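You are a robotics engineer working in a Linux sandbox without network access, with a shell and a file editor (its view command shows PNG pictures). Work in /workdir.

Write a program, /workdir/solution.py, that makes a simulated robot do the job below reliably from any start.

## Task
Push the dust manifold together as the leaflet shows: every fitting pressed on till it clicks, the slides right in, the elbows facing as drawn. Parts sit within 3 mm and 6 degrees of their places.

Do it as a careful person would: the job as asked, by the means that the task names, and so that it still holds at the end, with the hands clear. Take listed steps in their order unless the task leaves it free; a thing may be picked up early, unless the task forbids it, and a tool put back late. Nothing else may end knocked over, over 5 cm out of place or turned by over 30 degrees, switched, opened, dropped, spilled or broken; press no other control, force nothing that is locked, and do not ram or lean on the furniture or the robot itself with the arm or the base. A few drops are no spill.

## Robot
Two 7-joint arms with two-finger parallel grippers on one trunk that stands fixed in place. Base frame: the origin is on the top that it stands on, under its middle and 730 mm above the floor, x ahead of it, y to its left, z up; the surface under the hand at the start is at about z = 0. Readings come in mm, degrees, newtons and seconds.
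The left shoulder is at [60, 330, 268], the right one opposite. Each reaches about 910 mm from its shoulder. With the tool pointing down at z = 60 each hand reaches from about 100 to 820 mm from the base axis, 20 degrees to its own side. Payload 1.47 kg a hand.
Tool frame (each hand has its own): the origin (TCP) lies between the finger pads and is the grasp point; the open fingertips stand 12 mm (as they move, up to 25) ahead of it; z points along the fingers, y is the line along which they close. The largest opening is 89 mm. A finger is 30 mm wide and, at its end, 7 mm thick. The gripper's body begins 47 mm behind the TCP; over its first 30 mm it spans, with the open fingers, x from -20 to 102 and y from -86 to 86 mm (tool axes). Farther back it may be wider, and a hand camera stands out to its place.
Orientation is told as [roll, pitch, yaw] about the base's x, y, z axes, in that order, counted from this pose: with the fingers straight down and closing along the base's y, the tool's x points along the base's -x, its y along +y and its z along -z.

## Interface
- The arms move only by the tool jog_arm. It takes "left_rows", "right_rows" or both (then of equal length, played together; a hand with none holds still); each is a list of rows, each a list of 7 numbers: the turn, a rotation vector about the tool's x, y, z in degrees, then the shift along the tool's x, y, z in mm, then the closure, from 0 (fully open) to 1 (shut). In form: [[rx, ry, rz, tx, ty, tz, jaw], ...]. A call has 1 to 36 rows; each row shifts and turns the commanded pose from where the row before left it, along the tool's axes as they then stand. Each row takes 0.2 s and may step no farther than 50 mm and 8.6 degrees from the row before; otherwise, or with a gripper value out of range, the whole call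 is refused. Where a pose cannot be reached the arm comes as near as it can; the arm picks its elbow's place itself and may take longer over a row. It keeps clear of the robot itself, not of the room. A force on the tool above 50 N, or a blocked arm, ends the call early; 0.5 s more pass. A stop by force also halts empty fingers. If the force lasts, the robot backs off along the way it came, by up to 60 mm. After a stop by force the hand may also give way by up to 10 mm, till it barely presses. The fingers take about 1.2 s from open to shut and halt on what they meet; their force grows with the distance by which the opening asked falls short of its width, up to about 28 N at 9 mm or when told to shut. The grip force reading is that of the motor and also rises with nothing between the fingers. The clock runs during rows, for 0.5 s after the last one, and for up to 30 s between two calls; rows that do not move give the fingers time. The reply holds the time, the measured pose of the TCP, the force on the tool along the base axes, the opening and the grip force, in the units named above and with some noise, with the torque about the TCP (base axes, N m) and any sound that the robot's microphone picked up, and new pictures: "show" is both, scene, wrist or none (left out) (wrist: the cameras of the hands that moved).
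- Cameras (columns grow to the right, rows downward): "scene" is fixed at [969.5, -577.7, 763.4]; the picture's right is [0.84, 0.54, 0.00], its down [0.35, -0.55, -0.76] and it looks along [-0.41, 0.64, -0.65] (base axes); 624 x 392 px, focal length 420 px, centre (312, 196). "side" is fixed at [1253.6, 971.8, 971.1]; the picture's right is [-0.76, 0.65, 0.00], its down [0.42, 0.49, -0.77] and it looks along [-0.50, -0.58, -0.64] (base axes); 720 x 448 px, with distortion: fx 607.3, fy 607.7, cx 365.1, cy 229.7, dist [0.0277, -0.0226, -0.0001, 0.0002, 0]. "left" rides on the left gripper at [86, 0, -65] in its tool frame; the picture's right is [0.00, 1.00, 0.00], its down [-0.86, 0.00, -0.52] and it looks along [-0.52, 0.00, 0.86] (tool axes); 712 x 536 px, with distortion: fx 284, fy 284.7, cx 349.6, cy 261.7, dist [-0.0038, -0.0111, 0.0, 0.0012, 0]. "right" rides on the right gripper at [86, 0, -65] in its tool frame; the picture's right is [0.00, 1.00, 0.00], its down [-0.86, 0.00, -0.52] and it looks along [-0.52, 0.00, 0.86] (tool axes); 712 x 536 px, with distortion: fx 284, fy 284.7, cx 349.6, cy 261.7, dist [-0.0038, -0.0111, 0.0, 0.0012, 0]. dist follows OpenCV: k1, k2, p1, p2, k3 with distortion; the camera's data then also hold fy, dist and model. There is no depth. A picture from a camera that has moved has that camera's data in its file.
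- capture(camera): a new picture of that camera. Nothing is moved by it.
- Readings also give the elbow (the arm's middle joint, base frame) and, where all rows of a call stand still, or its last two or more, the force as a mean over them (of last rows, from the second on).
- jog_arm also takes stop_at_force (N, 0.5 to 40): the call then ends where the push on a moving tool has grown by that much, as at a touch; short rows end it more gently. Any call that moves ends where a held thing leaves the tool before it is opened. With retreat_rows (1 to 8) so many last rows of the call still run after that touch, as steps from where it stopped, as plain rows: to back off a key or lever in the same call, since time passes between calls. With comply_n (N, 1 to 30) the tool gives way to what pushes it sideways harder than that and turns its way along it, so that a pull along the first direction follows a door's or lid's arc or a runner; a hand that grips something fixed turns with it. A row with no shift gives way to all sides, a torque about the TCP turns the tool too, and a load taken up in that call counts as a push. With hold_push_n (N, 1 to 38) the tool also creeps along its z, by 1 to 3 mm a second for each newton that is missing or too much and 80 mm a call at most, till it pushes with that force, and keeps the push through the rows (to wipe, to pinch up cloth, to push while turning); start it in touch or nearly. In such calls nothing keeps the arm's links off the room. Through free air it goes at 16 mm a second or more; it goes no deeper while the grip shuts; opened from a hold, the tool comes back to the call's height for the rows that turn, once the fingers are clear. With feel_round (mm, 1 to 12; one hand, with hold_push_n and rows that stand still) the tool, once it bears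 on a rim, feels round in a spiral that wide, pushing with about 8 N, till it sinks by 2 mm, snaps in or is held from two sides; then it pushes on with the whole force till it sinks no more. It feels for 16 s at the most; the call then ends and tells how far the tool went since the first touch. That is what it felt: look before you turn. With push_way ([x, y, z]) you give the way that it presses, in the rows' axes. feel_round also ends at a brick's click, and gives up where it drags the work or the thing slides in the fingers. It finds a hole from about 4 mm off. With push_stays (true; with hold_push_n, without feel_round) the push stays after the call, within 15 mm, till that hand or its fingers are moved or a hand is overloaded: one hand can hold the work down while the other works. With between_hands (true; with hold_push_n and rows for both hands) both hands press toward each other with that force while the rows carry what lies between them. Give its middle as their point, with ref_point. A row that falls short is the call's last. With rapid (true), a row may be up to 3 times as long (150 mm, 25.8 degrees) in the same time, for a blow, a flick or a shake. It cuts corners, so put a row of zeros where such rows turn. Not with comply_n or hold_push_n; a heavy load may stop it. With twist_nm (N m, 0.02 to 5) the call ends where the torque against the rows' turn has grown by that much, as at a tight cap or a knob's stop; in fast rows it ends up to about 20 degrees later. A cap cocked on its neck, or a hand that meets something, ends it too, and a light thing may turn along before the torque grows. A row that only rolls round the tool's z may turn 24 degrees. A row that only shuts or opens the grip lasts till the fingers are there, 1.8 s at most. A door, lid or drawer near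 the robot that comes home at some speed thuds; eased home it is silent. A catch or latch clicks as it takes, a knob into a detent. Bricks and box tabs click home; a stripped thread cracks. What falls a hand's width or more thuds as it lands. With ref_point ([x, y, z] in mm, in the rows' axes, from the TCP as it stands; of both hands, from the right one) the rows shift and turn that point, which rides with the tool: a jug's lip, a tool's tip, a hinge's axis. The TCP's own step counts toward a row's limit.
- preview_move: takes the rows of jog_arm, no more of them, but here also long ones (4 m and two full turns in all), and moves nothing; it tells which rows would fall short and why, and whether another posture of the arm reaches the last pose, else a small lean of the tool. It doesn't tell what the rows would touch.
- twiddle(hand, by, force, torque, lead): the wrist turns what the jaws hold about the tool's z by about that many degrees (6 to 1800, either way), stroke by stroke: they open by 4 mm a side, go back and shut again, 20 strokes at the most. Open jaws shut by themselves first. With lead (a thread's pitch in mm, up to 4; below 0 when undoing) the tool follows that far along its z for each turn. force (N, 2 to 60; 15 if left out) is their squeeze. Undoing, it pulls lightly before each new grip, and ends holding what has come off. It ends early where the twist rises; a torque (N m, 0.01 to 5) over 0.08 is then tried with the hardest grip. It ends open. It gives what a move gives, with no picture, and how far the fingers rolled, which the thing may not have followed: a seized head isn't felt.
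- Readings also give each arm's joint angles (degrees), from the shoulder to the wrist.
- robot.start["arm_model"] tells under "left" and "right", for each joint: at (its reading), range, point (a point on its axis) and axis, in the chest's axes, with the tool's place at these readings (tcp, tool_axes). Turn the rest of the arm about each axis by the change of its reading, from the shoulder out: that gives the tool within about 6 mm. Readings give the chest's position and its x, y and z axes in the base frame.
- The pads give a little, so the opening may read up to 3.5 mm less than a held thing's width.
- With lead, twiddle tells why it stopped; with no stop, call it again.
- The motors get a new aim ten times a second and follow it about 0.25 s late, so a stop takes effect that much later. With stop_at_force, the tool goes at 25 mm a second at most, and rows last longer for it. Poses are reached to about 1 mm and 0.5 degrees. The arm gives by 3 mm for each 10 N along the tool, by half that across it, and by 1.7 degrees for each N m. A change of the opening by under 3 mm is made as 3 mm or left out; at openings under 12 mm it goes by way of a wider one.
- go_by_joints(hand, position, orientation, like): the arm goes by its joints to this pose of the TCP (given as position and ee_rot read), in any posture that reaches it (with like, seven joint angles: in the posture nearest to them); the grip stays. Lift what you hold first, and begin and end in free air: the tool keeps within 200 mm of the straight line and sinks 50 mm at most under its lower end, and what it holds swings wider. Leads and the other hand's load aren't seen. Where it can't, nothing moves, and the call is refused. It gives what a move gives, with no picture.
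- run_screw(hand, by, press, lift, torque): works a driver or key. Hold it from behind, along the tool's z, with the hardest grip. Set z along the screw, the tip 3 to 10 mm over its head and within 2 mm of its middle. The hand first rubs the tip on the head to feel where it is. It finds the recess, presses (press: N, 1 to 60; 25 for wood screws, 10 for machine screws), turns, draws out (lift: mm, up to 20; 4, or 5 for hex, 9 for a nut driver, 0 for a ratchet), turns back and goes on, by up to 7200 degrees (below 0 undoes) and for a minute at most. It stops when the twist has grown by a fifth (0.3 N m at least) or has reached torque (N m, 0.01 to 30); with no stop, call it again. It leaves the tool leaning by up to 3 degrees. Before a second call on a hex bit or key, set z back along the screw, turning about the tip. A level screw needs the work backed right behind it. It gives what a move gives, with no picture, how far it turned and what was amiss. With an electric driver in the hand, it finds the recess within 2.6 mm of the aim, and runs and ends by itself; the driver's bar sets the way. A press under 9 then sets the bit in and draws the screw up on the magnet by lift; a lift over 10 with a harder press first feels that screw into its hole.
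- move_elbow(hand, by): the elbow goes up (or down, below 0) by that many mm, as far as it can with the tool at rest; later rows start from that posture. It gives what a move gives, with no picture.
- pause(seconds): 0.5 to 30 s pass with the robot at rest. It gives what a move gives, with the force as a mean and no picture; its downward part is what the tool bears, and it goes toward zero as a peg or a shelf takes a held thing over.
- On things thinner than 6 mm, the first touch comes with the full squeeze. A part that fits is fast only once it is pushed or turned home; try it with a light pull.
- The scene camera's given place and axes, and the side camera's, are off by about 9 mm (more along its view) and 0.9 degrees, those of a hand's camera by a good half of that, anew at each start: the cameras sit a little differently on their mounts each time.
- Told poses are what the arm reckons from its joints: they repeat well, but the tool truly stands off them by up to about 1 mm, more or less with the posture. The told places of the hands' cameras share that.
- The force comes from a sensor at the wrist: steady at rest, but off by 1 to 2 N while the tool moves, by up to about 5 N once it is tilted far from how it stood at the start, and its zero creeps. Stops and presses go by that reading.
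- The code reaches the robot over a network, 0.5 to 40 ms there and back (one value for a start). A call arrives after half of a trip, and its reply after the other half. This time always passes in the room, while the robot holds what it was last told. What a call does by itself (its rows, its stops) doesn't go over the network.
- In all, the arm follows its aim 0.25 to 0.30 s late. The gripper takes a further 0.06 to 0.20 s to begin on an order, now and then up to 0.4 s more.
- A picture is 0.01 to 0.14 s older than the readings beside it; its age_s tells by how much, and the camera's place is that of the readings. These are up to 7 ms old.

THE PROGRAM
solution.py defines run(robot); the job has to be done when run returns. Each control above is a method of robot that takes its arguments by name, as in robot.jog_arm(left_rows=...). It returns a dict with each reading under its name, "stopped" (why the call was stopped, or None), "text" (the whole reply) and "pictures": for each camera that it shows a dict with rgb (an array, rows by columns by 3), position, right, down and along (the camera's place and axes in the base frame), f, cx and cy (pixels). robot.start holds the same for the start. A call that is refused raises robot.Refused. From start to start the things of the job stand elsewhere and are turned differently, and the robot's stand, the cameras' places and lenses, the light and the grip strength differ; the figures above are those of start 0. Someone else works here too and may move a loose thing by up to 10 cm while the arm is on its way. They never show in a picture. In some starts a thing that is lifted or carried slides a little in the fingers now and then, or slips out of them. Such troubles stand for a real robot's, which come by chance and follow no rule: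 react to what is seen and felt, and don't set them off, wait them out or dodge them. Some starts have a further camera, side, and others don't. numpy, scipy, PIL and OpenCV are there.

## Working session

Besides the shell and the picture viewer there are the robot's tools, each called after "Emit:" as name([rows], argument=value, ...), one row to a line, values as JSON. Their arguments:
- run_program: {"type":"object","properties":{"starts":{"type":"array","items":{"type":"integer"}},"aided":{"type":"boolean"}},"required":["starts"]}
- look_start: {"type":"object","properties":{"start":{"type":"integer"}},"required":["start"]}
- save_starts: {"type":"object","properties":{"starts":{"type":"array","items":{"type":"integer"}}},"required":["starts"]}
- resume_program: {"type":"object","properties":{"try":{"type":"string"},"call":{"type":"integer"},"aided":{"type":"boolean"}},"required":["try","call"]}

Start 0 reads:
t: 0.0
left_position: [384.1, 416.1, 346.7]
left_ee_rot: [0.0, 0.0, 0.0]
left_wrist_force: [0.0, 0.0, 0.0]
left_moment: [0.0, 0.0, 0.0]
left_opening: 88.8
left_finger_force: 0.0
left_joint angles: [-24.5, -28.0, 7.3, 123.6, 3.4, 84.2, 161.6]
left_elbow: [-20.0, 286.1, 551.2]
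right_position: [462.9, 13.0, 365.0]
right_ee_rot: [0.0, -0.1, 0.0]
right_wrist_force: [0.0, 0.0, 0.0]
right_moment: [0.0, 0.0, 0.0]
right_opening: 88.8
right_finger_force: 0.0
right_joint angles: [32.3, 11.3, 9.5, 80.7, -1.9, 88.1, -138.3]
right_elbow: [147.1, -264.9, 545.0]
chest position: [-0.0, -0.1, 268.0]
chest axes: [[1.0, 0.0, 0.0], [0.0, 1.0, 0.0], [0.0, 0.0, 1.0]]
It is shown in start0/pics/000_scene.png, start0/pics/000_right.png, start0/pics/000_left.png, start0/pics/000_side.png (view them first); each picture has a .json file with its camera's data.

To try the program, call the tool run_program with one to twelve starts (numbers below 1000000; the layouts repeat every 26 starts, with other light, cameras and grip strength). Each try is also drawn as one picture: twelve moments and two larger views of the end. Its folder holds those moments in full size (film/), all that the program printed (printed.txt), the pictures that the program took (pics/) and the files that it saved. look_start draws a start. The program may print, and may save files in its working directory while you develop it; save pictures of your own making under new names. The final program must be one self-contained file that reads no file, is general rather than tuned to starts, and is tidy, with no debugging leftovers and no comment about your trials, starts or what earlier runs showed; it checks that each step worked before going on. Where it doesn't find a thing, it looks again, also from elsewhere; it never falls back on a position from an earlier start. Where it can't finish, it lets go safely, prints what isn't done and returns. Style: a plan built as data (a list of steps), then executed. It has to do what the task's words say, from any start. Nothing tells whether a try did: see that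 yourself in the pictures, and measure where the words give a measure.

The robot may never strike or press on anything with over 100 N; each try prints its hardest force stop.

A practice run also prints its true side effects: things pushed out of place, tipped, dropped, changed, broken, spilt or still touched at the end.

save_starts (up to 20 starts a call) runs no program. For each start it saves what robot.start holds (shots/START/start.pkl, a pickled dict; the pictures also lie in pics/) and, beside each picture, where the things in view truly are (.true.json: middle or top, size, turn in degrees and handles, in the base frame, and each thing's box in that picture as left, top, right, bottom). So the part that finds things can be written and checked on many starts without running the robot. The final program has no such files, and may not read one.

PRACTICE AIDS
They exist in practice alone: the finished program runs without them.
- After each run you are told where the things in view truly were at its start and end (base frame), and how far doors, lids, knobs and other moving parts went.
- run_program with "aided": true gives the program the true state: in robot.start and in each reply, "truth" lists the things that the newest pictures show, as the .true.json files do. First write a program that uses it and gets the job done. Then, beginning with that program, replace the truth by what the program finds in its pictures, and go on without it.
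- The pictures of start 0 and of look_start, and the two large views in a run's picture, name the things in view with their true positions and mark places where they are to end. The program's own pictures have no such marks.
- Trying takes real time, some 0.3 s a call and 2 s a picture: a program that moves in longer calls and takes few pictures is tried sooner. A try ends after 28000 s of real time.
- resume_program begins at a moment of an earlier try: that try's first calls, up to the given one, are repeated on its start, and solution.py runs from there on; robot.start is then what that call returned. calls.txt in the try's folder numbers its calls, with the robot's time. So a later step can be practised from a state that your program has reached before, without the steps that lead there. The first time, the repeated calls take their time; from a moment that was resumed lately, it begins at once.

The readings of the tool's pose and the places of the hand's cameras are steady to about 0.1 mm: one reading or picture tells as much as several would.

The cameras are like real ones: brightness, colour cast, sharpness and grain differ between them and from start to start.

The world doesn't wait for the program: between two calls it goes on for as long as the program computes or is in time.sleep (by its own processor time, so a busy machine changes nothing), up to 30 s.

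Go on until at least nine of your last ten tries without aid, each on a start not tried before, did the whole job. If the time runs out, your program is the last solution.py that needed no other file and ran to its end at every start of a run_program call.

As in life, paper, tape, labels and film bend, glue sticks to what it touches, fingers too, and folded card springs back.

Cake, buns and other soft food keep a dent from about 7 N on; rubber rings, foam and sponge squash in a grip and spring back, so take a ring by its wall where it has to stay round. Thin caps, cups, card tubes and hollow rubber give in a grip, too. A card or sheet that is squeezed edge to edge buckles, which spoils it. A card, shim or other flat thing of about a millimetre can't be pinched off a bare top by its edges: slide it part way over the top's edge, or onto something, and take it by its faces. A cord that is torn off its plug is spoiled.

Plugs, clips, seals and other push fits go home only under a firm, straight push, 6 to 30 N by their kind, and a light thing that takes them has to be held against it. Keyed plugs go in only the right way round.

```bash
cd /workdir; ls -laR . | head -50; cat start0/pics/*.json | head -200; nproc; python3 -V
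```

```text
.:
total 16
drwxr-xr-x  4 agent agent 4096 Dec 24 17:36 .
drwxr-xr-x 22 root  root  4096 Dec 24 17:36 ..
drwxr-xr-x  2 agent agent 4096 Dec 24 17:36 pics
drwxr-xr-x  3 agent agent 4096 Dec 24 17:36 start0

./pics:
total 8
drwxr-xr-x 2 agent agent 4096 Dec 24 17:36 .
drwxr-xr-x 4 agent agent 4096 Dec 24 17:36 ..

./start0:
total 12
drwxr-xr-x 3 agent agent 4096 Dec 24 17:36 .
drwxr-xr-x 4 agent agent 4096 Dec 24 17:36 ..
drwxr-xr-x 2 agent agent 4096 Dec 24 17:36 pics

./start0/pics:
total 1980
drwxr-xr-x 2 agent agent   4096 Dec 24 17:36 .
drwxr-xr-x 3 agent agent   4096 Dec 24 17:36 ..
-rw-r--r-- 1 agent agent    268 Jan  1  1970 000_left.json
-rw-r--r-- 1 agent agent 542635 Jan  1  1970 000_left.png
-rw-r--r-- 1 agent agent    266 Jan  1  1970 000_right.json
-rw-r--r-- 1 agent agent 543176 Jan  1  1970 000_right.png
-rw-r--r-- 1 agent agent    194 Jan  1  1970 000_scene.json
-rw-r--r-- 1 agent agent 399021 Jan  1  1970 000_scene.png
-rw-r--r-- 1 agent agent    275 Jan  1  1970 000_side.json
-rw-r--r-- 1 agent agent 511003 Jan  1  1970 000_side.png
{"position": [298.1, 415.6, 411.6], "right": [-0.0004, 1.0, 0.0009], "down": [0.8549, -0.0002, 0.5189], "along": [0.5189, 0.001, -0.8549], "f": 284.0, "cx": 349.6, "cy": 261.7, "fy": 284.7, "dist": [-0.0038, -0.0111, 0.0, 0.0012, 0], "model": "radial", "age_s": 0.043}{"position": [375.9, 13.5, 430.3], "right": [-0.0005, 1.0, -0.0003], "down": [0.8549, 0.0006, 0.5188], "along": [0.5188, -0.0, -0.8549], "f": 284.0, "cx": 349.6, "cy": 261.7, "fy": 284.7, "dist": [-0.0038, -0.0111, 0.0, 0.0012, 0], "model": "radial", "age_s": 0.041}{"position": [969.5, -577.7, 763.4], "right": [0.8403, 0.5422, 0.0], "down": [0.3526, -0.5464, -0.7597], "along": [-0.4119, 0.6383, -0.6503], "f": 420.0, "cx": 312.0, "cy": 196.0, "age_s":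 0.08}{"position": [1253.6, 971.8, 971.1], "right": [-0.7594, 0.6507, 0.0], "down": [0.4174, 0.4871, -0.7672], "along": [-0.4992, -0.5826, -0.6414], "f": 607.3, "cx": 365.1, "cy": 229.7, "fy": 607.7, "dist": [0.0277, -0.0226, -0.0001, 0.0002, 0], "model": "radial", "age_s": 0.102}2
Python 3.13.15
```

View /workdir/start0/pics/000_scene.png

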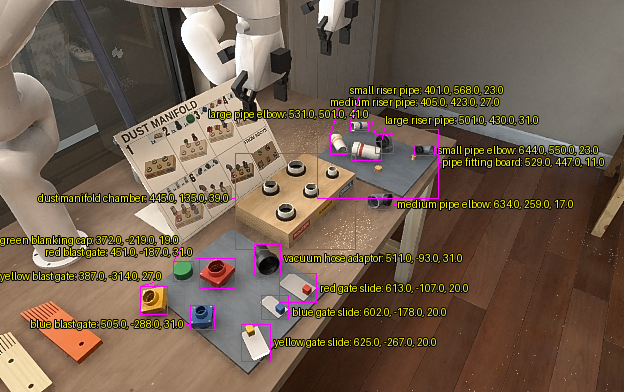

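View /workdir/start0/pics/000_right.png

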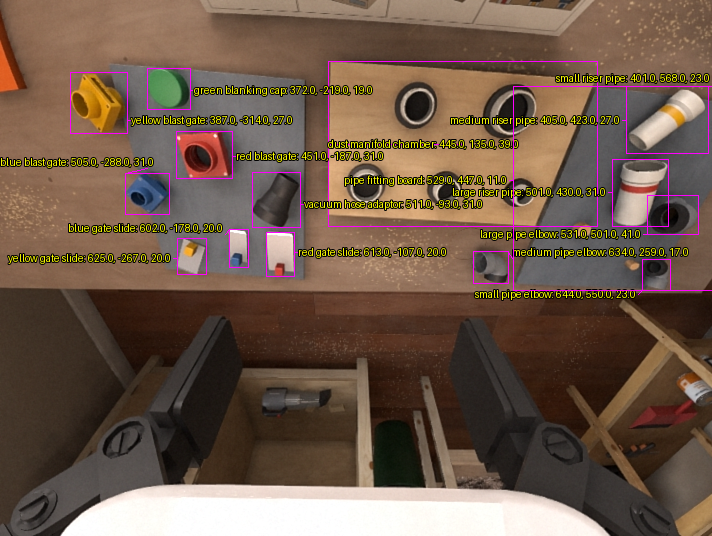

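View /workdir/start0/pics/000_left.png

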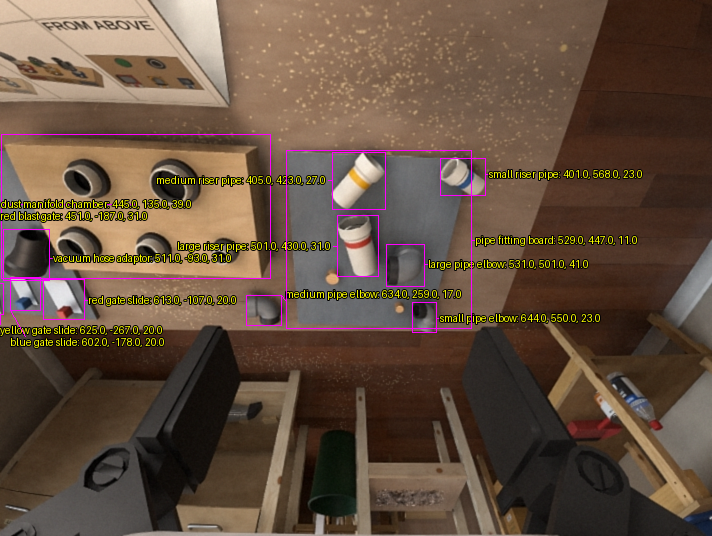

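View /workdir/start0/pics/000_side.png

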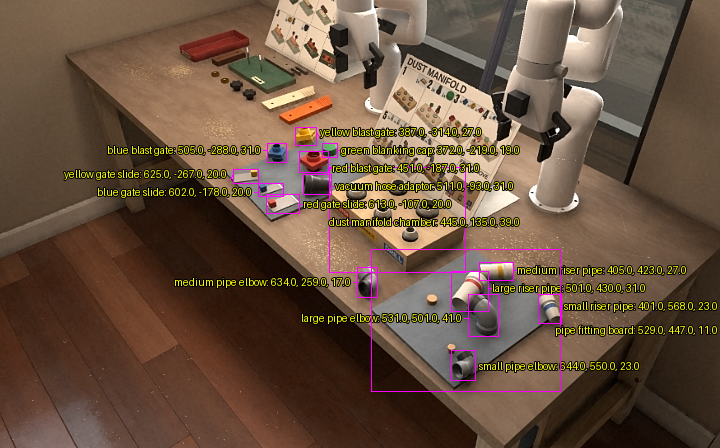

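Emit:
save_starts(starts=[0,1,2,3,4,5,6,7,8,9,10,11,12])

```text
shots/0: start.pkl, pics/000_scene.true.json, pics/000_right.true.json, pics/000_left.true.json, pics/000_side.true.json
shots/1: start.pkl, pics/000_scene.true.json, pics/000_right.true.json, pics/000_left.true.json, pics/000_side.true.json
shots/2: start.pkl, pics/000_scene.true.json, pics/000_right.true.json, pics/000_left.true.json, pics/000_side.true.json
shots/3: start.pkl, pics/000_scene.true.json, pics/000_right.true.json, pics/000_left.true.json, pics/000_side.true.json
shots/4: start.pkl, pics/000_scene.true.json, pics/000_right.true.json, pics/000_left.true.json, pics/000_side.true.json
shots/5: start.pkl, pics/000_scene.true.json, pics/000_right.true.json, pics/000_left.true.json, pics/000_side.true.json
shots/6: start.pkl, pics/000_scene.true.json, pics/000_right.true.json, pics/000_left.true.json, pics/000_side.true.json
shots/7: start.pkl, pics/000_scene.true.json, pics/000_right.true.json, pics/000_left.true.json, pics/000_side.true.json
shots/8: start.pkl, pics/000_scene.true.json, pics/000_right.true.json, pics/000_left.true.json, pics/000_side.true.json
shots/9: start.pkl, pics/000_scene.true.json, pics/000_right.true.json, pics/000_left.true.json, pics/000_side.true.json
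shots/10: start.pkl, pics/000_scene.true.json, pics/000_right.true.json, pics/000_left.true.json, pics/000_side.true.json
shots/11: start.pkl, pics/000_scene.true.json, pics/000_right.true.json, pics/000_left.true.json, pics/000_side.true.json
shots/12: start.pkl, pics/000_scene.true.json, pics/000_right.true.json, pics/000_left.true.json, pics/000_side.true.json
```

Emit:
save_starts(starts=[13,14,15,16,17,18,19,20,21,22,23,24,25])

```text
shots/13: start.pkl, pics/000_scene.true.json, pics/000_right.true.json, pics/000_left.true.json, pics/000_side.true.json
shots/14: start.pkl, pics/000_scene.true.json, pics/000_right.true.json, pics/000_left.true.json, pics/000_side.true.json
shots/15: start.pkl, pics/000_scene.true.json, pics/000_right.true.json, pics/000_left.true.json, pics/000_side.true.json
shots/16: start.pkl, pics/000_scene.true.json, pics/000_right.true.json, pics/000_left.true.json, pics/000_side.true.json
shots/17: start.pkl, pics/000_scene.true.json, pics/000_right.true.json, pics/000_left.true.json, pics/000_side.true.json
shots/18: start.pkl, pics/000_scene.true.json, pics/000_right.true.json, pics/000_left.true.json, pics/000_side.true.json
shots/19: start.pkl, pics/000_scene.true.json, pics/000_right.true.json, pics/000_left.true.json, pics/000_side.true.json
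shots/20: start.pkl, pics/000_scene.true.json, pics/000_right.true.json, pics/000_left.true.json, pics/000_side.true.json
shots/21: start.pkl, pics/000_scene.true.json, pics/000_right.true.json, pics/000_left.true.json, pics/000_side.true.json
shots/22: start.pkl, pics/000_scene.true.json, pics/000_right.true.json, pics/000_left.true.json, pics/000_side.true.json
shots/23: start.pkl, pics/000_scene.true.json, pics/000_right.true.json, pics/000_left.true.json, pics/000_side.true.json
shots/24: start.pkl, pics/000_scene.true.json, pics/000_right.true.json, pics/000_left.true.json, pics/000_side.true.json
shots/25: start.pkl, pics/000_scene.true.json, pics/000_right.true.json, pics/000_left.true.json, pics/000_side.true.json
```

```bash
cd /workdir; ls -R shots/0; cat shots/0/pics/000_scene.true.json; echo; python3 -c "
import pickle
s=pickle.load(open('shots/0/start.pkl','rb'))
for k,v in s.items():
    if k=='pictures': print({c:{a:(b.shape if a=='rgb' else b) for a,b in p.items()} for c,p in v.items()})
    else: print(k,v)
"; pip list 2>/dev/null; free -g
```

```text
shots/0:
pics
start.pkl

shots/0/pics:
000_left.json
000_left.png
000_left.true.json
000_right.json
000_right.png
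000_right.true.json
000_scene.json
000_scene.png
000_scene.true.json
000_side.json
000_side.png
000_side.true.json
{"time_s": 0.0, "things": [{"name": "dust manifold chamber", "centre": [445.0, 135.0, 39.0], "size": [300.0, 180.0, 77.0], "yaw": 87.0, "tilt": 0, "foot_top_z": [0.0, 77.0], "box": [235, 153, 355, 249]}, {"name": "red gate slide", "centre": [613.0, -107.0, 20.0], "size": [44.0, 74.0, 22.0], "yaw": 85.0, "tilt": 0, "foot_top_z": [9.0, 31.0], "box": [279, 273, 316, 302]}, {"name": "yellow gate slide", "centre": [625.0, -267.0, 20.0], "size": [36.0, 66.0, 22.0], "yaw": -118.0, "tilt": 0, "foot_top_z": [9.0, 31.0], "box": [241, 324, 270, 361]}, {"name": "blue gate slide", "centre": [602.0, -178.0, 20.0], "size": [29.0, 59.0, 22.0], "yaw": 81.0, "tilt": 0, "foot_top_z": [9.0, 31.0], "box": [261, 295, 288, 319]}, {"name": "red blast gate", "centre": [451.0, -187.0, 31.0], "size": [56.0, 56.0, 43.0], "yaw": -87.0, "tilt": 0, "foot_top_z": [9.0, 52.0], "box": [199, 258, 235, 288]}, {"name": "large riser pipe", "centre": [501.0, 430.0, 31.0], "size": [47.0, 47.0, 84.0], "yaw": 79.0, "tilt": 93, "foot_top_z": [3.0, 59.0], "box": [351, 141, 381, 160]}, {"name": "large pipe elbow", "centre": [531.0, 501.0, 41.0], "size": [58.0, 47.0, 64.0], "yaw": 88.0, "tilt": 0, "foot_top_z": [9.0, 73.0], "box": [375, 134, 393, 153]}, {"name": "yellow blast gate", "centre": [387.0, -314.0, 27.0], "size": [48.0, 48.0, 43.0], "yaw": -142.0, "tilt": 19, "foot_top_z": [-5.0, 58.0], "box": [140, 286, 167, 314]}, {"name": "medium riser pipe", "centre": [405.0, 423.0, 27.0], "size": [39.0, 39.0, 69.0], "yaw": -123.0, "tilt": 94, "foot_top_z": [-1.0, 55.0], "box": [330, 133, 347, 154]}, {"name": "medium pipe elbow", "centre": [634.0, 259.0, 17.0], "size": [39.0, 50.0, 56.0], "yaw": -49.0, "tilt":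 103, "foot_top_z": [-14.0, 47.0], "box": [367, 193, 393, 209]}, {"name": "blue blast gate", "centre": [505.0, -288.0, 31.0], "size": [41.0, 41.0, 43.0], "yaw": 129.0, "tilt": 0, "foot_top_z": [9.0, 52.0], "box": [190, 305, 214, 329]}, {"name": "small riser pipe", "centre": [401.0, 568.0, 23.0], "size": [32.0, 32.0, 54.0], "yaw": -6.0, "tilt": 97, "foot_top_z": [0.0, 45.0], "box": [350, 121, 368, 131]}, {"name": "small pipe elbow", "centre": [644.0, 550.0, 23.0], "size": [43.0, 32.0, 49.0], "yaw": -103.0, "tilt": 105, "foot_top_z": [-4.0, 50.0], "box": [414, 145, 434, 155]}, {"name": "green blanking cap", "centre": [372.0, -219.0, 19.0], "size": [43.0, 43.0, 20.0], "yaw": 112.0, "tilt": 0, "foot_top_z": [9.0, 29.0], "box": [173, 261, 193, 281]}, {"name": "vacuum hose adaptor", "centre": [511.0, -93.0, 31.0], "size": [52.0, 52.0, 66.0], "yaw": 148.0, "tilt": 100, "foot_top_z": [1.0, 62.0], "box": [254, 244, 280, 275]}, {"name": "pipe fitting board", "centre": [529.0, 447.0, 11.0], "size": [250.0, 310.0, 22.0], "yaw": 88.0, "tilt": 0, "foot_top_z": [0.0, 22.0], "box": [317, 129, 438, 198]}]}
stopped None
text t: 0.0
left_position: [384.1, 416.1, 346.7]
left_ee_rot: [0.0, 0.0, 0.0]
left_wrist_force: [0.0, 0.0, 0.0]
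left_moment: [0.0, 0.0, 0.0]
left_opening: 88.8
left_finger_force: 0.0
left_joint angles: [-24.5, -28.0, 7.3, 123.6, 3.4, 84.2, 161.6]
left_elbow: [-20.0, 286.1, 551.2]
right_position: [462.9, 13.0, 365.0]
right_ee_rot: [0.0, -0.1, 0.0]
right_wrist_force: [0.0, 0.0, 0.0]
right_moment: [0.0, 0.0, 0.0]
right_opening: 88.8
right_finger_force: 0.0
right_joint angles: [32.3, 11.3, 9.5, 80.7, -1.9, 88.1, -138.3]
right_elbow: [147.1, -264.9, 545.0]
chest position: [-0.0, -0.1, 268.0]
chest axes: [[1.0, 0.0, 0.0], [0.0, 1.0, 0.0], [0.0, 0.0, 1.0]]
t 0.0
left_position [384.1, 416.1, 346.7]
left_ee_rot [0.0, 0.0, 0.0]
left_wrist_force [0.0, 0.0, 0.0]
left_moment [0.0, 0.0, 0.0]
left_opening 88.8
left_finger_force 0.0
left_joint angles [-24.5, -28.0, 7.3, 123.6, 3.4, 84.2, 161.6]
left_elbow [-20.0, 286.1, 551.2]
right_position [462.9, 13.0, 365.0]
right_ee_rot [0.0, -0.1, 0.0]
right_wrist_force [0.0, 0.0, 0.0]
right_moment [0.0, 0.0, 0.0]
right_opening 88.8
right_finger_force 0.0
right_joint angles [32.3, 11.3, 9.5, 80.7, -1.9, 88.1, -138.3]
right_elbow [147.1, -264.9, 545.0]
chest position [-0.0, -0.1, 268.0]
chest axes [[1.0, 0.0, 0.0], [0.0, 1.0, 0.0], [0.0, 0.0, 1.0]]
{'scene': {'position': array([ 969.5, -577.7,  763.4]), 'right': array([0.8403, 0.5422, 0.    ]), 'down': array([ 0.3526, -0.5464, -0.7597]), 'along': array([-0.4119,  0.6383, -0.6503]), 'f': 420.0, 'cx': 312.0, 'cy': 196.0, 'age_s': 0.08, 'rgb': (392, 624, 3)}, 'right': {'position': array([375.9,  13.5, 430.3]), 'right': array([-5.e-04,  1.e+00, -3.e-04]), 'down': array([8.549e-01, 6.000e-04, 5.188e-01]), 'along': array([ 0.5188, -0.    , -0.8549]), 'f': 284.0, 'cx': 349.6, 'cy': 261.7, 'fy': 284.7, 'dist': array([-0.0038, -0.0111,  0.    ,  0.0012,  0.    ]), 'model': 'radial', 'age_s': 0.041, 'rgb': (536, 712,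 3)}, 'left': {'position': array([298.1, 415.6, 411.6]), 'right': array([-4.e-04,  1.e+00,  9.e-04]), 'down': array([ 8.549e-01, -2.000e-04,  5.189e-01]), 'along': array([ 0.5189,  0.001 , -0.8549]), 'f': 284.0, 'cx': 349.6, 'cy': 261.7, 'fy': 284.7, 'dist': array([-0.0038, -0.0111,  0.    ,  0.0012,  0.    ]), 'model': 'radial', 'age_s': 0.043, 'rgb': (536, 712, 3)}, 'side': {'position': array([1253.6,  971.8,  971.1]), 'right': array([-0.7594,  0.6507,  0.    ]), 'down': array([ 0.4174,  0.4871, -0.7672]), 'along': array([-0.4992, -0.5826, -0.6414]), 'f': 607.3, 'cx': 365.1, 'cy': 229.7, 'fy': 607.7, 'dist': array([ 0.0277, -0.0226, -0.0001,  0.0002,  0.    ]), 'model': 'radial', 'age_s': 0.102, 'rgb': (448, 720, 3)}}
arm_model {'left': {'at': [-24.51, -27.97, 7.28, 123.58, 3.4, 84.17, 161.57], 'range': [[-175.0, 175.0], [-116.0, 118.0], [-175.0, 175.0], [-3.0, 181.0], [-175.0, 175.0], [-95.0, 178.0], [-175.0, 175.0]], 'point': [[60.0, 330.0, 0.0], [60.0, 330.0, 0.0], [-65.0, 273.0, 258.8], [-20.4, 286.0, 283.2], [311.8, 391.8, 325.6], [311.8, 391.8, 325.6], [383.9, 415.8, 228.7]], 'axis': [[0.0, 0.0, -1.0], [-0.4149, 0.9099, 0.0], [0.4267, 0.1946, -0.8832], [-0.3097, 0.949, 0.0594], [-0.9439, -0.3143, 0.101], [-0.3159, 0.9488, 0.0004], [-0.0005, -0.0005, 1.0]], 'slides': [False, False, False, False, False, False, False], 'tcp': [384.0, 415.9, 78.9], 'tool_axes': [[-1.0, 0.0002, -0.0005], [0.0002, 1.0, 0.0005], [0.0005, 0.0005, -1.0]]}, 'right': {'at': [32.27, 11.28, 9.54, 80.7, -1.91, 88.15, -138.31], 'range': [[-175.0, 175.0], [-116.0, 118.0], [-175.0, 175.0], [-3.0, 181.0], [-175.0, 175.0], [-95.0, 178.0], [-175.0, 175.0]], 'point': [[60.0, -330.0, 0.0], [60.0, -330.0, 0.0], [108.5, -299.4, 287.4], [146.7, -264.9, 277.3], [405.9, -37.5, 343.8], [405.9, -37.5, 343.8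], [462.8, 13.0, 246.8]], 'axis': [[0.0, 0.0, 1.0], [-0.5339, 0.8456, 0.0], [0.1654, 0.1044, 0.9807], [-0.6639, 0.7471, 0.0324], [0.7464, 0.6647, -0.0318], [-0.6651, 0.7468, -0.001], [0.001, -0.0004, -1.0]], 'slides': [False, False, False, False, False, False, False], 'tcp': [462.9, 12.9, 97.0], 'tool_axes': [[-1.0, 0.0001, -0.001], [0.0001, 1.0, -0.0004], [0.001, -0.0004, -1.0]]}}
               total        used        free      shared  buff/cache   available
Mem:               3           0           3           0           0           3
Swap:              0           0           0
```

```bash
cd /workdir; cat > tools.py <<'EOF'
import pickle, json, numpy as np, cv2
def load(s): return pickle.load(open(f'/workdir/shots/{s}/start.pkl','rb'))
def truth(s):
    d={}
    import glob
    for f in glob.glob(f'/workdir/shots/{s}/pics/*.true.json'):
        for t in json.load(open(f))['things']: d[t['name']]=t
    return d
def save(fn,rgb): cv2.imwrite(fn,rgb[...,::-1])
EOF
python3 -c "
from tools import *
for s in range(26):
    T=truth(s); S=load(s)
    print('==',s,list(S['pictures']),S['left_position'],S['right_position'],S['chest position'])
    for n,t in sorted(T.items()):
        print('   ',n,t['centre'],t['size'],t['yaw'],t['tilt'],{k:v for k,v in t.items() if k not in ('name','centre','size','yaw','tilt','foot_top_z','box')} or '')
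" > all.txt; head -150 all.txt; python3 -c "import numpy,scipy,cv2,PIL;print(numpy.__version__,scipy.__version__,cv2.__version__)"; which gcc g++ cc; python3 -c "import torch" ; python3 -c "import mujoco"; python3 -c "import matplotlib"; python3 -c "import numba"; python3 -c "import sklearn"
```

```text
== 0 ['scene', 'right', 'left', 'side'] [384.1, 416.1, 346.7] [462.9, 13.0, 365.0] [-0.0, -0.1, 268.0]
    blue blast gate [505.0, -288.0, 31.0] [41.0, 41.0, 43.0] 129.0 0 
    blue gate slide [602.0, -178.0, 20.0] [29.0, 59.0, 22.0] 81.0 0 
    dust manifold chamber [445.0, 135.0, 39.0] [300.0, 180.0, 77.0] 87.0 0 
    green blanking cap [372.0, -219.0, 19.0] [43.0, 43.0, 20.0] 112.0 0 
    large pipe elbow [531.0, 501.0, 41.0] [58.0, 47.0, 64.0] 88.0 0 
    large riser pipe [501.0, 430.0, 31.0] [47.0, 47.0, 84.0] 79.0 93 
    medium pipe elbow [634.0, 259.0, 17.0] [39.0, 50.0, 56.0] -49.0 103 
    medium riser pipe [405.0, 423.0, 27.0] [39.0, 39.0, 69.0] -123.0 94 
    pipe fitting board [529.0, 447.0, 11.0] [250.0, 310.0, 22.0] 88.0 0 
    red blast gate [451.0, -187.0, 31.0] [56.0, 56.0, 43.0] -87.0 0 
    red gate slide [613.0, -107.0, 20.0] [44.0, 74.0, 22.0] 85.0 0 
    small pipe elbow [644.0, 550.0, 23.0] [43.0, 32.0, 49.0] -103.0 105 
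    small riser pipe [401.0, 568.0, 23.0] [32.0, 32.0, 54.0] -6.0 97 
    vacuum hose adaptor [511.0, -93.0, 31.0] [52.0, 52.0, 66.0] 148.0 100 
    yellow blast gate [387.0, -314.0, 27.0] [48.0, 48.0, 43.0] -142.0 19 
    yellow gate slide [625.0, -267.0, 20.0] [36.0, 66.0, 22.0] -118.0 0 
== 1 ['scene', 'right', 'left', 'side'] [354.8, 533.8, 351.3] [461.1, 24.2, 265.3] [0.1, -0.0, 267.8]
    blast gate board [550.0, -25.0, 5.0] [250.0, 310.0, 9.0] 90.0 0 
    blue blast gate [490.0, -142.0, 31.0] [41.0, 41.0, 43.0] -11.0 0 
    blue gate slide [646.0, -28.0, 20.0] [29.0, 59.0, 22.0] -102.0 0 
    dust manifold chamber [479.0, 283.0, 39.0] [300.0, 180.0, 77.0] 85.0 0 
    green blanking cap [424.0, -15.0, 19.0] [43.0, 43.0, 20.0] -25.0 0 
    large pipe elbow [585.0, 786.0, 20.0] [58.0, 47.0, 64.0] -144.0 108 
    large riser pipe [659.0, 490.0, 30.0] [47.0, 47.0, 84.0] 172.0 93 
    medium pipe elbow [596.0, 525.0, 37.0] [39.0, 50.0, 56.0] 90.0 0 
    medium riser pipe [447.0, 572.0, 27.0] [39.0, 39.0, 69.0] -66.0 94 
    red blast gate [566.0, 17.0, 31.0] [56.0, 56.0, 43.0] 178.0 0 
    red gate slide [649.0, 60.0, 20.0] [44.0, 74.0, 22.0] 90.0 0 
    small pipe elbow [744.0, 600.0, 14.0] [43.0, 32.0, 49.0] 29.0 105 
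    small riser pipe [416.0, 714.0, 21.0] [32.0, 32.0, 54.0] 154.0 79 
    vacuum hose adaptor [467.0, -226.0, 23.0] [52.0, 52.0, 66.0] 151.0 100 
    yellow blast gate [440.0, 77.0, 31.0] [48.0, 48.0, 43.0] -120.0 0 
    yellow gate slide [643.0, -129.0, 20.0] [36.0, 66.0, 22.0] -45.0 0 
== 2 ['scene', 'right', 'left', 'side'] [361.5, 151.6, 326.0] [365.4, -140.9, 350.7] [0.0, -0.2, 268.0]
    blue blast gate [483.0, -498.0, 31.0] [41.0, 41.0, 43.0] 59.0 0 
    blue gate slide [606.0, -415.0, 20.0] [29.0, 59.0, 22.0] -123.0 0 
    dust manifold chamber [392.0, -125.0, 39.0] [300.0, 180.0, 77.0] 91.0 0 
    green blanking cap [358.0, -400.0, 19.0] [43.0, 43.0, 20.0] 57.0 0 
    large pipe elbow [372.0, 341.0, 20.0] [58.0, 47.0, 64.0] -99.0 108 
    large riser pipe [438.0, 218.0, 31.0] [47.0, 47.0, 84.0] 118.0 93 
    medium pipe elbow [431.0, 112.0, 27.0] [39.0, 50.0, 56.0] 76.0 134 
    medium riser pipe [291.0, 304.0, 24.0] [39.0, 39.0, 69.0] 114.0 81 
    pipe fitting board [448.0, 192.0, 11.0] [250.0, 310.0, 22.0] 89.0 0 
    red blast gate [455.0, -422.0, 31.0] [56.0, 56.0, 43.0] 91.0 0 
    red gate slide [559.0, -337.0, 20.0] [44.0, 74.0, 22.0] 122.0 0 
    small pipe elbow [466.0, 343.0, 14.0] [43.0, 32.0, 49.0] -169.0 105 
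    small riser pipe [639.0, 220.0, 15.0] [32.0, 32.0, 54.0] 19.0 95 
    vacuum hose adaptor [337.0, -482.0, 31.0] [52.0, 52.0, 66.0] 85.0 100 
    yellow blast gate [453.0, -337.0, 31.0] [48.0, 48.0, 43.0] 91.0 0 
    yellow gate slide [557.0, -504.0, 20.0] [36.0, 66.0, 22.0] 91.0 0 
== 3 ['scene', 'right', 'left', 'side'] [370.7, 277.3, 360.7] [387.7, -55.6, 363.6] [0.1, -0.1, 267.9]
    blue blast gate [455.0, -457.0, 31.0] [41.0, 41.0, 43.0] -50.0 0 
    blue gate slide [543.0, -343.0, 20.0] [29.0, 59.0, 22.0] 86.0 0 
    dust manifold chamber [423.0, -30.0, 39.0] [300.0, 180.0, 77.0] 90.0 0 
    green blanking cap [306.0, -269.0, 19.0] [43.0, 43.0, 20.0] -84.0 0 
    large pipe elbow [382.0, 338.0, 29.0] [58.0, 47.0, 64.0] -49.0 134 
    large riser pipe [426.0, 261.0, 30.0] [47.0, 47.0, 84.0] -160.0 93 
    manifold leaflet [163.0, -18.0, 133.0] [420.0, 193.0, 265.0] 91.0 0 
    medium pipe elbow [497.0, 220.0, 26.0] [39.0, 50.0, 56.0] 79.0 105 
    medium riser pipe [332.0, 194.0, 26.0] [39.0, 39.0, 69.0] 158.0 94 
    red blast gate [446.0, -337.0, 31.0] [56.0, 56.0, 43.0] 86.0 0 
    red gate slide [613.0, -275.0, 20.0] [44.0, 74.0, 22.0] -84.0 0 
    small pipe elbow [538.0, 411.0, 23.0] [43.0, 32.0, 49.0] 176.0 107 
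    small riser pipe [351.0, 294.0, 23.0] [32.0, 32.0, 54.0] 140.0 95 
    vacuum hose adaptor [338.0, -428.0, 32.0] [52.0, 52.0, 66.0] -62.0 100 
    yellow blast gate [452.0, -252.0, 31.0] [48.0, 48.0, 43.0] 86.0 0 
    yellow gate slide [575.0, -416.0, 20.0] [36.0, 66.0, 22.0] 28.0 0 
== 4 ['scene', 'right', 'left', 'side'] [440.5, 476.9, 299.1] [460.6, 45.7, 341.7] [0.0, 0.0, 268.1]
    blue blast gate [684.0, -86.0, 31.0] [41.0, 41.0, 43.0] 105.0 0 
    blue gate slide [642.0, -25.0, 20.0] [29.0, 59.0, 22.0] 90.0 0 
    dust manifold chamber [496.0, 270.0, 39.0] [300.0, 180.0, 77.0] 91.0 0 
    green blanking cap [466.0, 22.0, 19.0] [43.0, 43.0, 20.0] 55.0 0 
    large pipe elbow [592.0, 733.0, 20.0] [58.0, 47.0, 64.0] 156.0 131 
    large riser pipe [421.0, 700.0, 30.0] [47.0, 47.0, 84.0] 99.0 93 
    medium pipe elbow [624.0, 470.0, 26.0] [39.0, 50.0, 56.0] -85.0 124 
    medium riser pipe [467.0, 481.0, 26.0] [39.0, 39.0, 69.0] 169.0 94 
    pipe fitting board [550.0, 585.0, 11.0] [250.0, 310.0, 22.0] 90.0 0 
    red blast gate [559.0, 35.0, 31.0] [56.0, 56.0, 43.0] -156.0 0 
    red gate slide [649.0, 60.0, 20.0] [44.0, 74.0, 22.0] 90.0 0 
    small pipe elbow [739.0, 592.0, 14.0] [43.0, 32.0, 49.0] 97.0 105 
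    small riser pipe [618.0, 560.0, 24.0] [32.0, 32.0, 54.0] 102.0 95 
    vacuum hose adaptor [466.0, -161.0, 26.0] [52.0, 52.0, 66.0] -30.0 110 
    yellow blast gate [380.0, -67.0, 27.0] [48.0, 48.0, 43.0] -143.0 19 
    yellow gate slide [627.0, -163.0, 16.0] [36.0, 66.0, 22.0] 92.0 18 
== 5 ['scene', 'right', 'left', 'side'] [434.3, 460.1, 320.3] [462.6, -6.8, 369.7] [0.1, -0.2, 268.0]
    blue blast gate [499.0, -349.0, 21.0] [41.0, 41.0, 43.0] -81.0 122 
    blue gate slide [604.0, -162.0, 20.0] [29.0, 59.0, 22.0] 92.0 0 
    dust manifold chamber [465.0, 136.0, 39.0] [300.0, 180.0, 77.0] 87.0 0 
    green blanking cap [360.0, -108.0, 19.0] [43.0, 43.0, 20.0] -170.0 0 
    large pipe elbow [487.0, 601.0, 20.0] [58.0, 47.0, 64.0] 170.0 108 
    large riser pipe [427.0, 423.0, 31.0] [47.0, 47.0, 84.0] -61.0 93 
    medium pipe elbow [546.0, 375.0, 37.0] [39.0, 50.0, 56.0] 90.0 0 
    medium riser pipe [358.0, 351.0, 24.0] [39.0, 39.0, 69.0] 103.0 90 
    pipe fitting board [500.0, 435.0, 11.0] [250.0, 310.0, 22.0] 90.0 0 
    red blast gate [507.0, -166.0, 31.0] [56.0, 56.0, 43.0] 92.0 0 
    red gate slide [608.0, -77.0, 20.0] [44.0, 74.0, 22.0] 92.0 0 
    small pipe elbow [562.0, 492.0, 23.0] [43.0, 32.0, 49.0] -161.0 105 
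    small riser pipe [623.0, 408.0, 24.0] [32.0, 32.0, 54.0] 80.0 95 
    vacuum hose adaptor [399.0, -248.0, 31.0] [52.0, 52.0, 66.0] -34.0 100 
    yellow blast gate [504.0, -81.0, 31.0] [48.0, 48.0, 43.0] 92.0 0 
    yellow gate slide [626.0, -261.0, 20.0] [36.0, 66.0, 22.0] -89.0 0 
== 6 ['scene', 'right', 'left', 'side'] [341.9, 312.2, 370.4] [450.3, -106.5, 263.0] [0.1, 0.2, 268.1]
    blast gate board [450.0, -332.0, 5.0] [250.0, 310.0, 9.0] 98.0 0 
    blue blast gate [431.0, -446.0, 31.0] [41.0, 41.0, 43.0] -73.0 0 
    blue gate slide [617.0, -316.0, 17.0] [29.0, 59.0, 22.0] -79.0 14 
    dust manifold chamber [438.0, 20.0, 39.0] [300.0, 180.0, 77.0] 175.0 0 
    green blanking cap [314.0, -314.0, 19.0] [43.0, 43.0, 20.0] 159.0 0 
    large pipe elbow [522.0, 442.0, 20.0] [58.0, 47.0, 64.0] 162.0 108 
    large riser pipe [332.0, 380.0, 29.0] [47.0, 47.0, 84.0] 18.0 95 
    medium pipe elbow [506.0, 312.0, 26.0] [39.0, 50.0, 56.0] 133.0 124 
    medium riser pipe [448.0, 214.0, 27.0] [39.0, 39.0, 69.0] -71.0 94 
    red blast gate [327.0, -425.0, 31.0] [56.0, 56.0, 43.0] 172.0 0 
    red gate slide [536.0, -234.0, 20.0] [44.0, 74.0, 22.0] 98.0 0 
    small pipe elbow [577.0, 386.0, 23.0] [43.0, 32.0, 49.0] 147.0 105 
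    small riser pipe [384.0, 346.0, 24.0] [32.0, 32.0, 54.0] -166.0 95 
    vacuum hose adaptor [540.0, -297.0, 31.0] [52.0, 52.0, 66.0] 8.0 100 
    yellow blast gate [401.0, -247.0, 31.0] [48.0, 48.0, 43.0] 100.0 0 
    yellow gate slide [517.0, -429.0, 20.0] [36.0, 66.0, 22.0] 125.0 0 
== 7 ['scene', 'right', 'left', 'side'] [371.8, 517.0, 263.9] [462.1, 28.2, 269.6] [0.1, -0.0, 267.8]
    blast gate board [498.0, -80.0, 5.0] [250.0, 310.0, 9.0] 83.0 0 
    blue blast gate [463.0, -176.0, 31.0] [41.0, 41.0, 43.0] -71.0 0 
    blue gate slide [650.0, -92.0, 20.0] [29.0, 59.0, 22.0] -104.0 0 
    dust manifold chamber [514.0, 253.0, 39.0] [300.0, 180.0, 77.0] -166.0 0 
    green blanking cap [390.0, 37.0, 19.0] [43.0, 43.0, 20.0] -101.0 0 
    large pipe elbow [472.0, 482.0, 29.0] [58.0, 47.0, 64.0] 0.0 108 
    large riser pipe [388.0, 497.0, 31.0] [47.0, 47.0, 84.0] -66.0 93 
    medium pipe elbow [588.0, 480.0, 26.0] [39.0, 50.0, 56.0] -32.0 124 
    medium riser pipe [501.0, 371.0, 18.0] [39.0, 39.0, 69.0] -62.0 94 
    red blast gate [493.0, -79.0, 31.0] [56.0, 56.0, 43.0] 83.0 0 
    red gate slide [607.0, -8.0, 20.0] [44.0, 74.0, 22.0] 83.0 0 
    small pipe elbow [687.0, 612.0, 16.0] [43.0, 32.0, 49.0] -154.0 110 
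    small riser pipe [539.0, 606.0, 23.0] [32.0, 32.0, 54.0] -22.0 95 
    vacuum hose adaptor [353.0, -115.0, 31.0] [52.0, 52.0, 66.0] -117.0 100 
    yellow blast gate [470.0, 65.0, 27.0] [48.0, 48.0, 43.0] -40.0 19 
    yellow gate slide [595.0, -165.0, 20.0] [36.0, 66.0, 22.0] -86.0 0 
== 8 ['scene', 'right', 'left', 'side'] [391.0, 248.2, 333.0] [549.8, -330.0, 332.7] [0.0, -0.0, 267.9]
    blue blast gate [367.0, -310.0, 31.0] [41.0, 41.0, 43.0] -81.0 0 
    blue gate slide [542.0, -325.0, 20.0] [29.0, 59.0, 22.0] 90.0 0 
    dust manifold chamber [442.0, -23.0, 39.0] [300.0, 180.0, 77.0] 85.0 0 
    green blanking cap [372.0, -237.0, 19.0] [43.0, 43.0, 20.0] 166.0 0 
    large pipe elbow [444.0, 264.0, 29.0] [58.0, 47.0, 64.0] 41.0 110 
    large riser pipe [540.0, 319.0, 31.0] [47.0, 47.0, 84.0] 82.0 93 
    medium pipe elbow [481.0, 204.0, 26.0] [39.0, 50.0, 56.0] 47.0 103 
    medium riser pipe [326.0, 252.0, 27.0] [39.0, 39.0, 69.0] -120.0 94 
    pipe fitting board [448.0, 299.0, 11.0] [250.0, 310.0, 22.0] 90.0 0 
    red blast gate [476.0, -440.0, 31.0] [56.0, 56.0, 43.0] -106.0 0 
    red gate slide [609.0, -215.0, 19.0] [44.0, 74.0, 22.0] 61.0 11 
    small pipe elbow [599.0, 268.0, 22.0] [43.0, 32.0, 49.0] -101.0 90 
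    small riser pipe [333.0, 423.0, 22.0] [32.0, 32.0, 54.0] 149.0 103 
2.3.5 1.16.1 4.12.0which: no gcc in (/usr/local/sbin:/usr/local/bin:/usr/sbin:/usr/bin:/sbin:/bin)
which: no g++ in (/usr/local/sbin:/usr/local/bin:/usr/sbin:/usr/bin:/sbin:/bin)
which: no cc in (/usr/local/sbin:/usr/local/bin:/usr/sbin:/usr/bin:/sbin:/bin)
Traceback (most recent call last):
  File "<string>", line 1, in <module>
    import torch
ModuleNotFoundError: No module named 'torch'
Traceback (most recent call last):
  File "<string>", line 1, in <module>
    import matplotlib
ModuleNotFoundError: No module named 'matplotlib'
Traceback (most recent call last):
  File "<string>", line 1, in <module>
    import numba
ModuleNotFoundError: No module named 'numba'
Traceback (most recent call last):
  File "<string>", line 1, in <module>
    import sklearn
ModuleNotFoundError: No module named 'sklearn'
```

```bash
cd /workdir; mkdir -p v; python3 -c "
from tools import *
for k in range(3):
    ims=[load(s)['pictures']['scene']['rgb'] for s in range(9*k,min(26,9*k+9))]
    while len(ims)<9: ims.append(ims[0]*0)
    save(f'v/scenes{k}.png',np.vstack([np.hstack(ims[i*3:i*3+3]) for i in range(3)]))
"
```

```text
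(no output)
```

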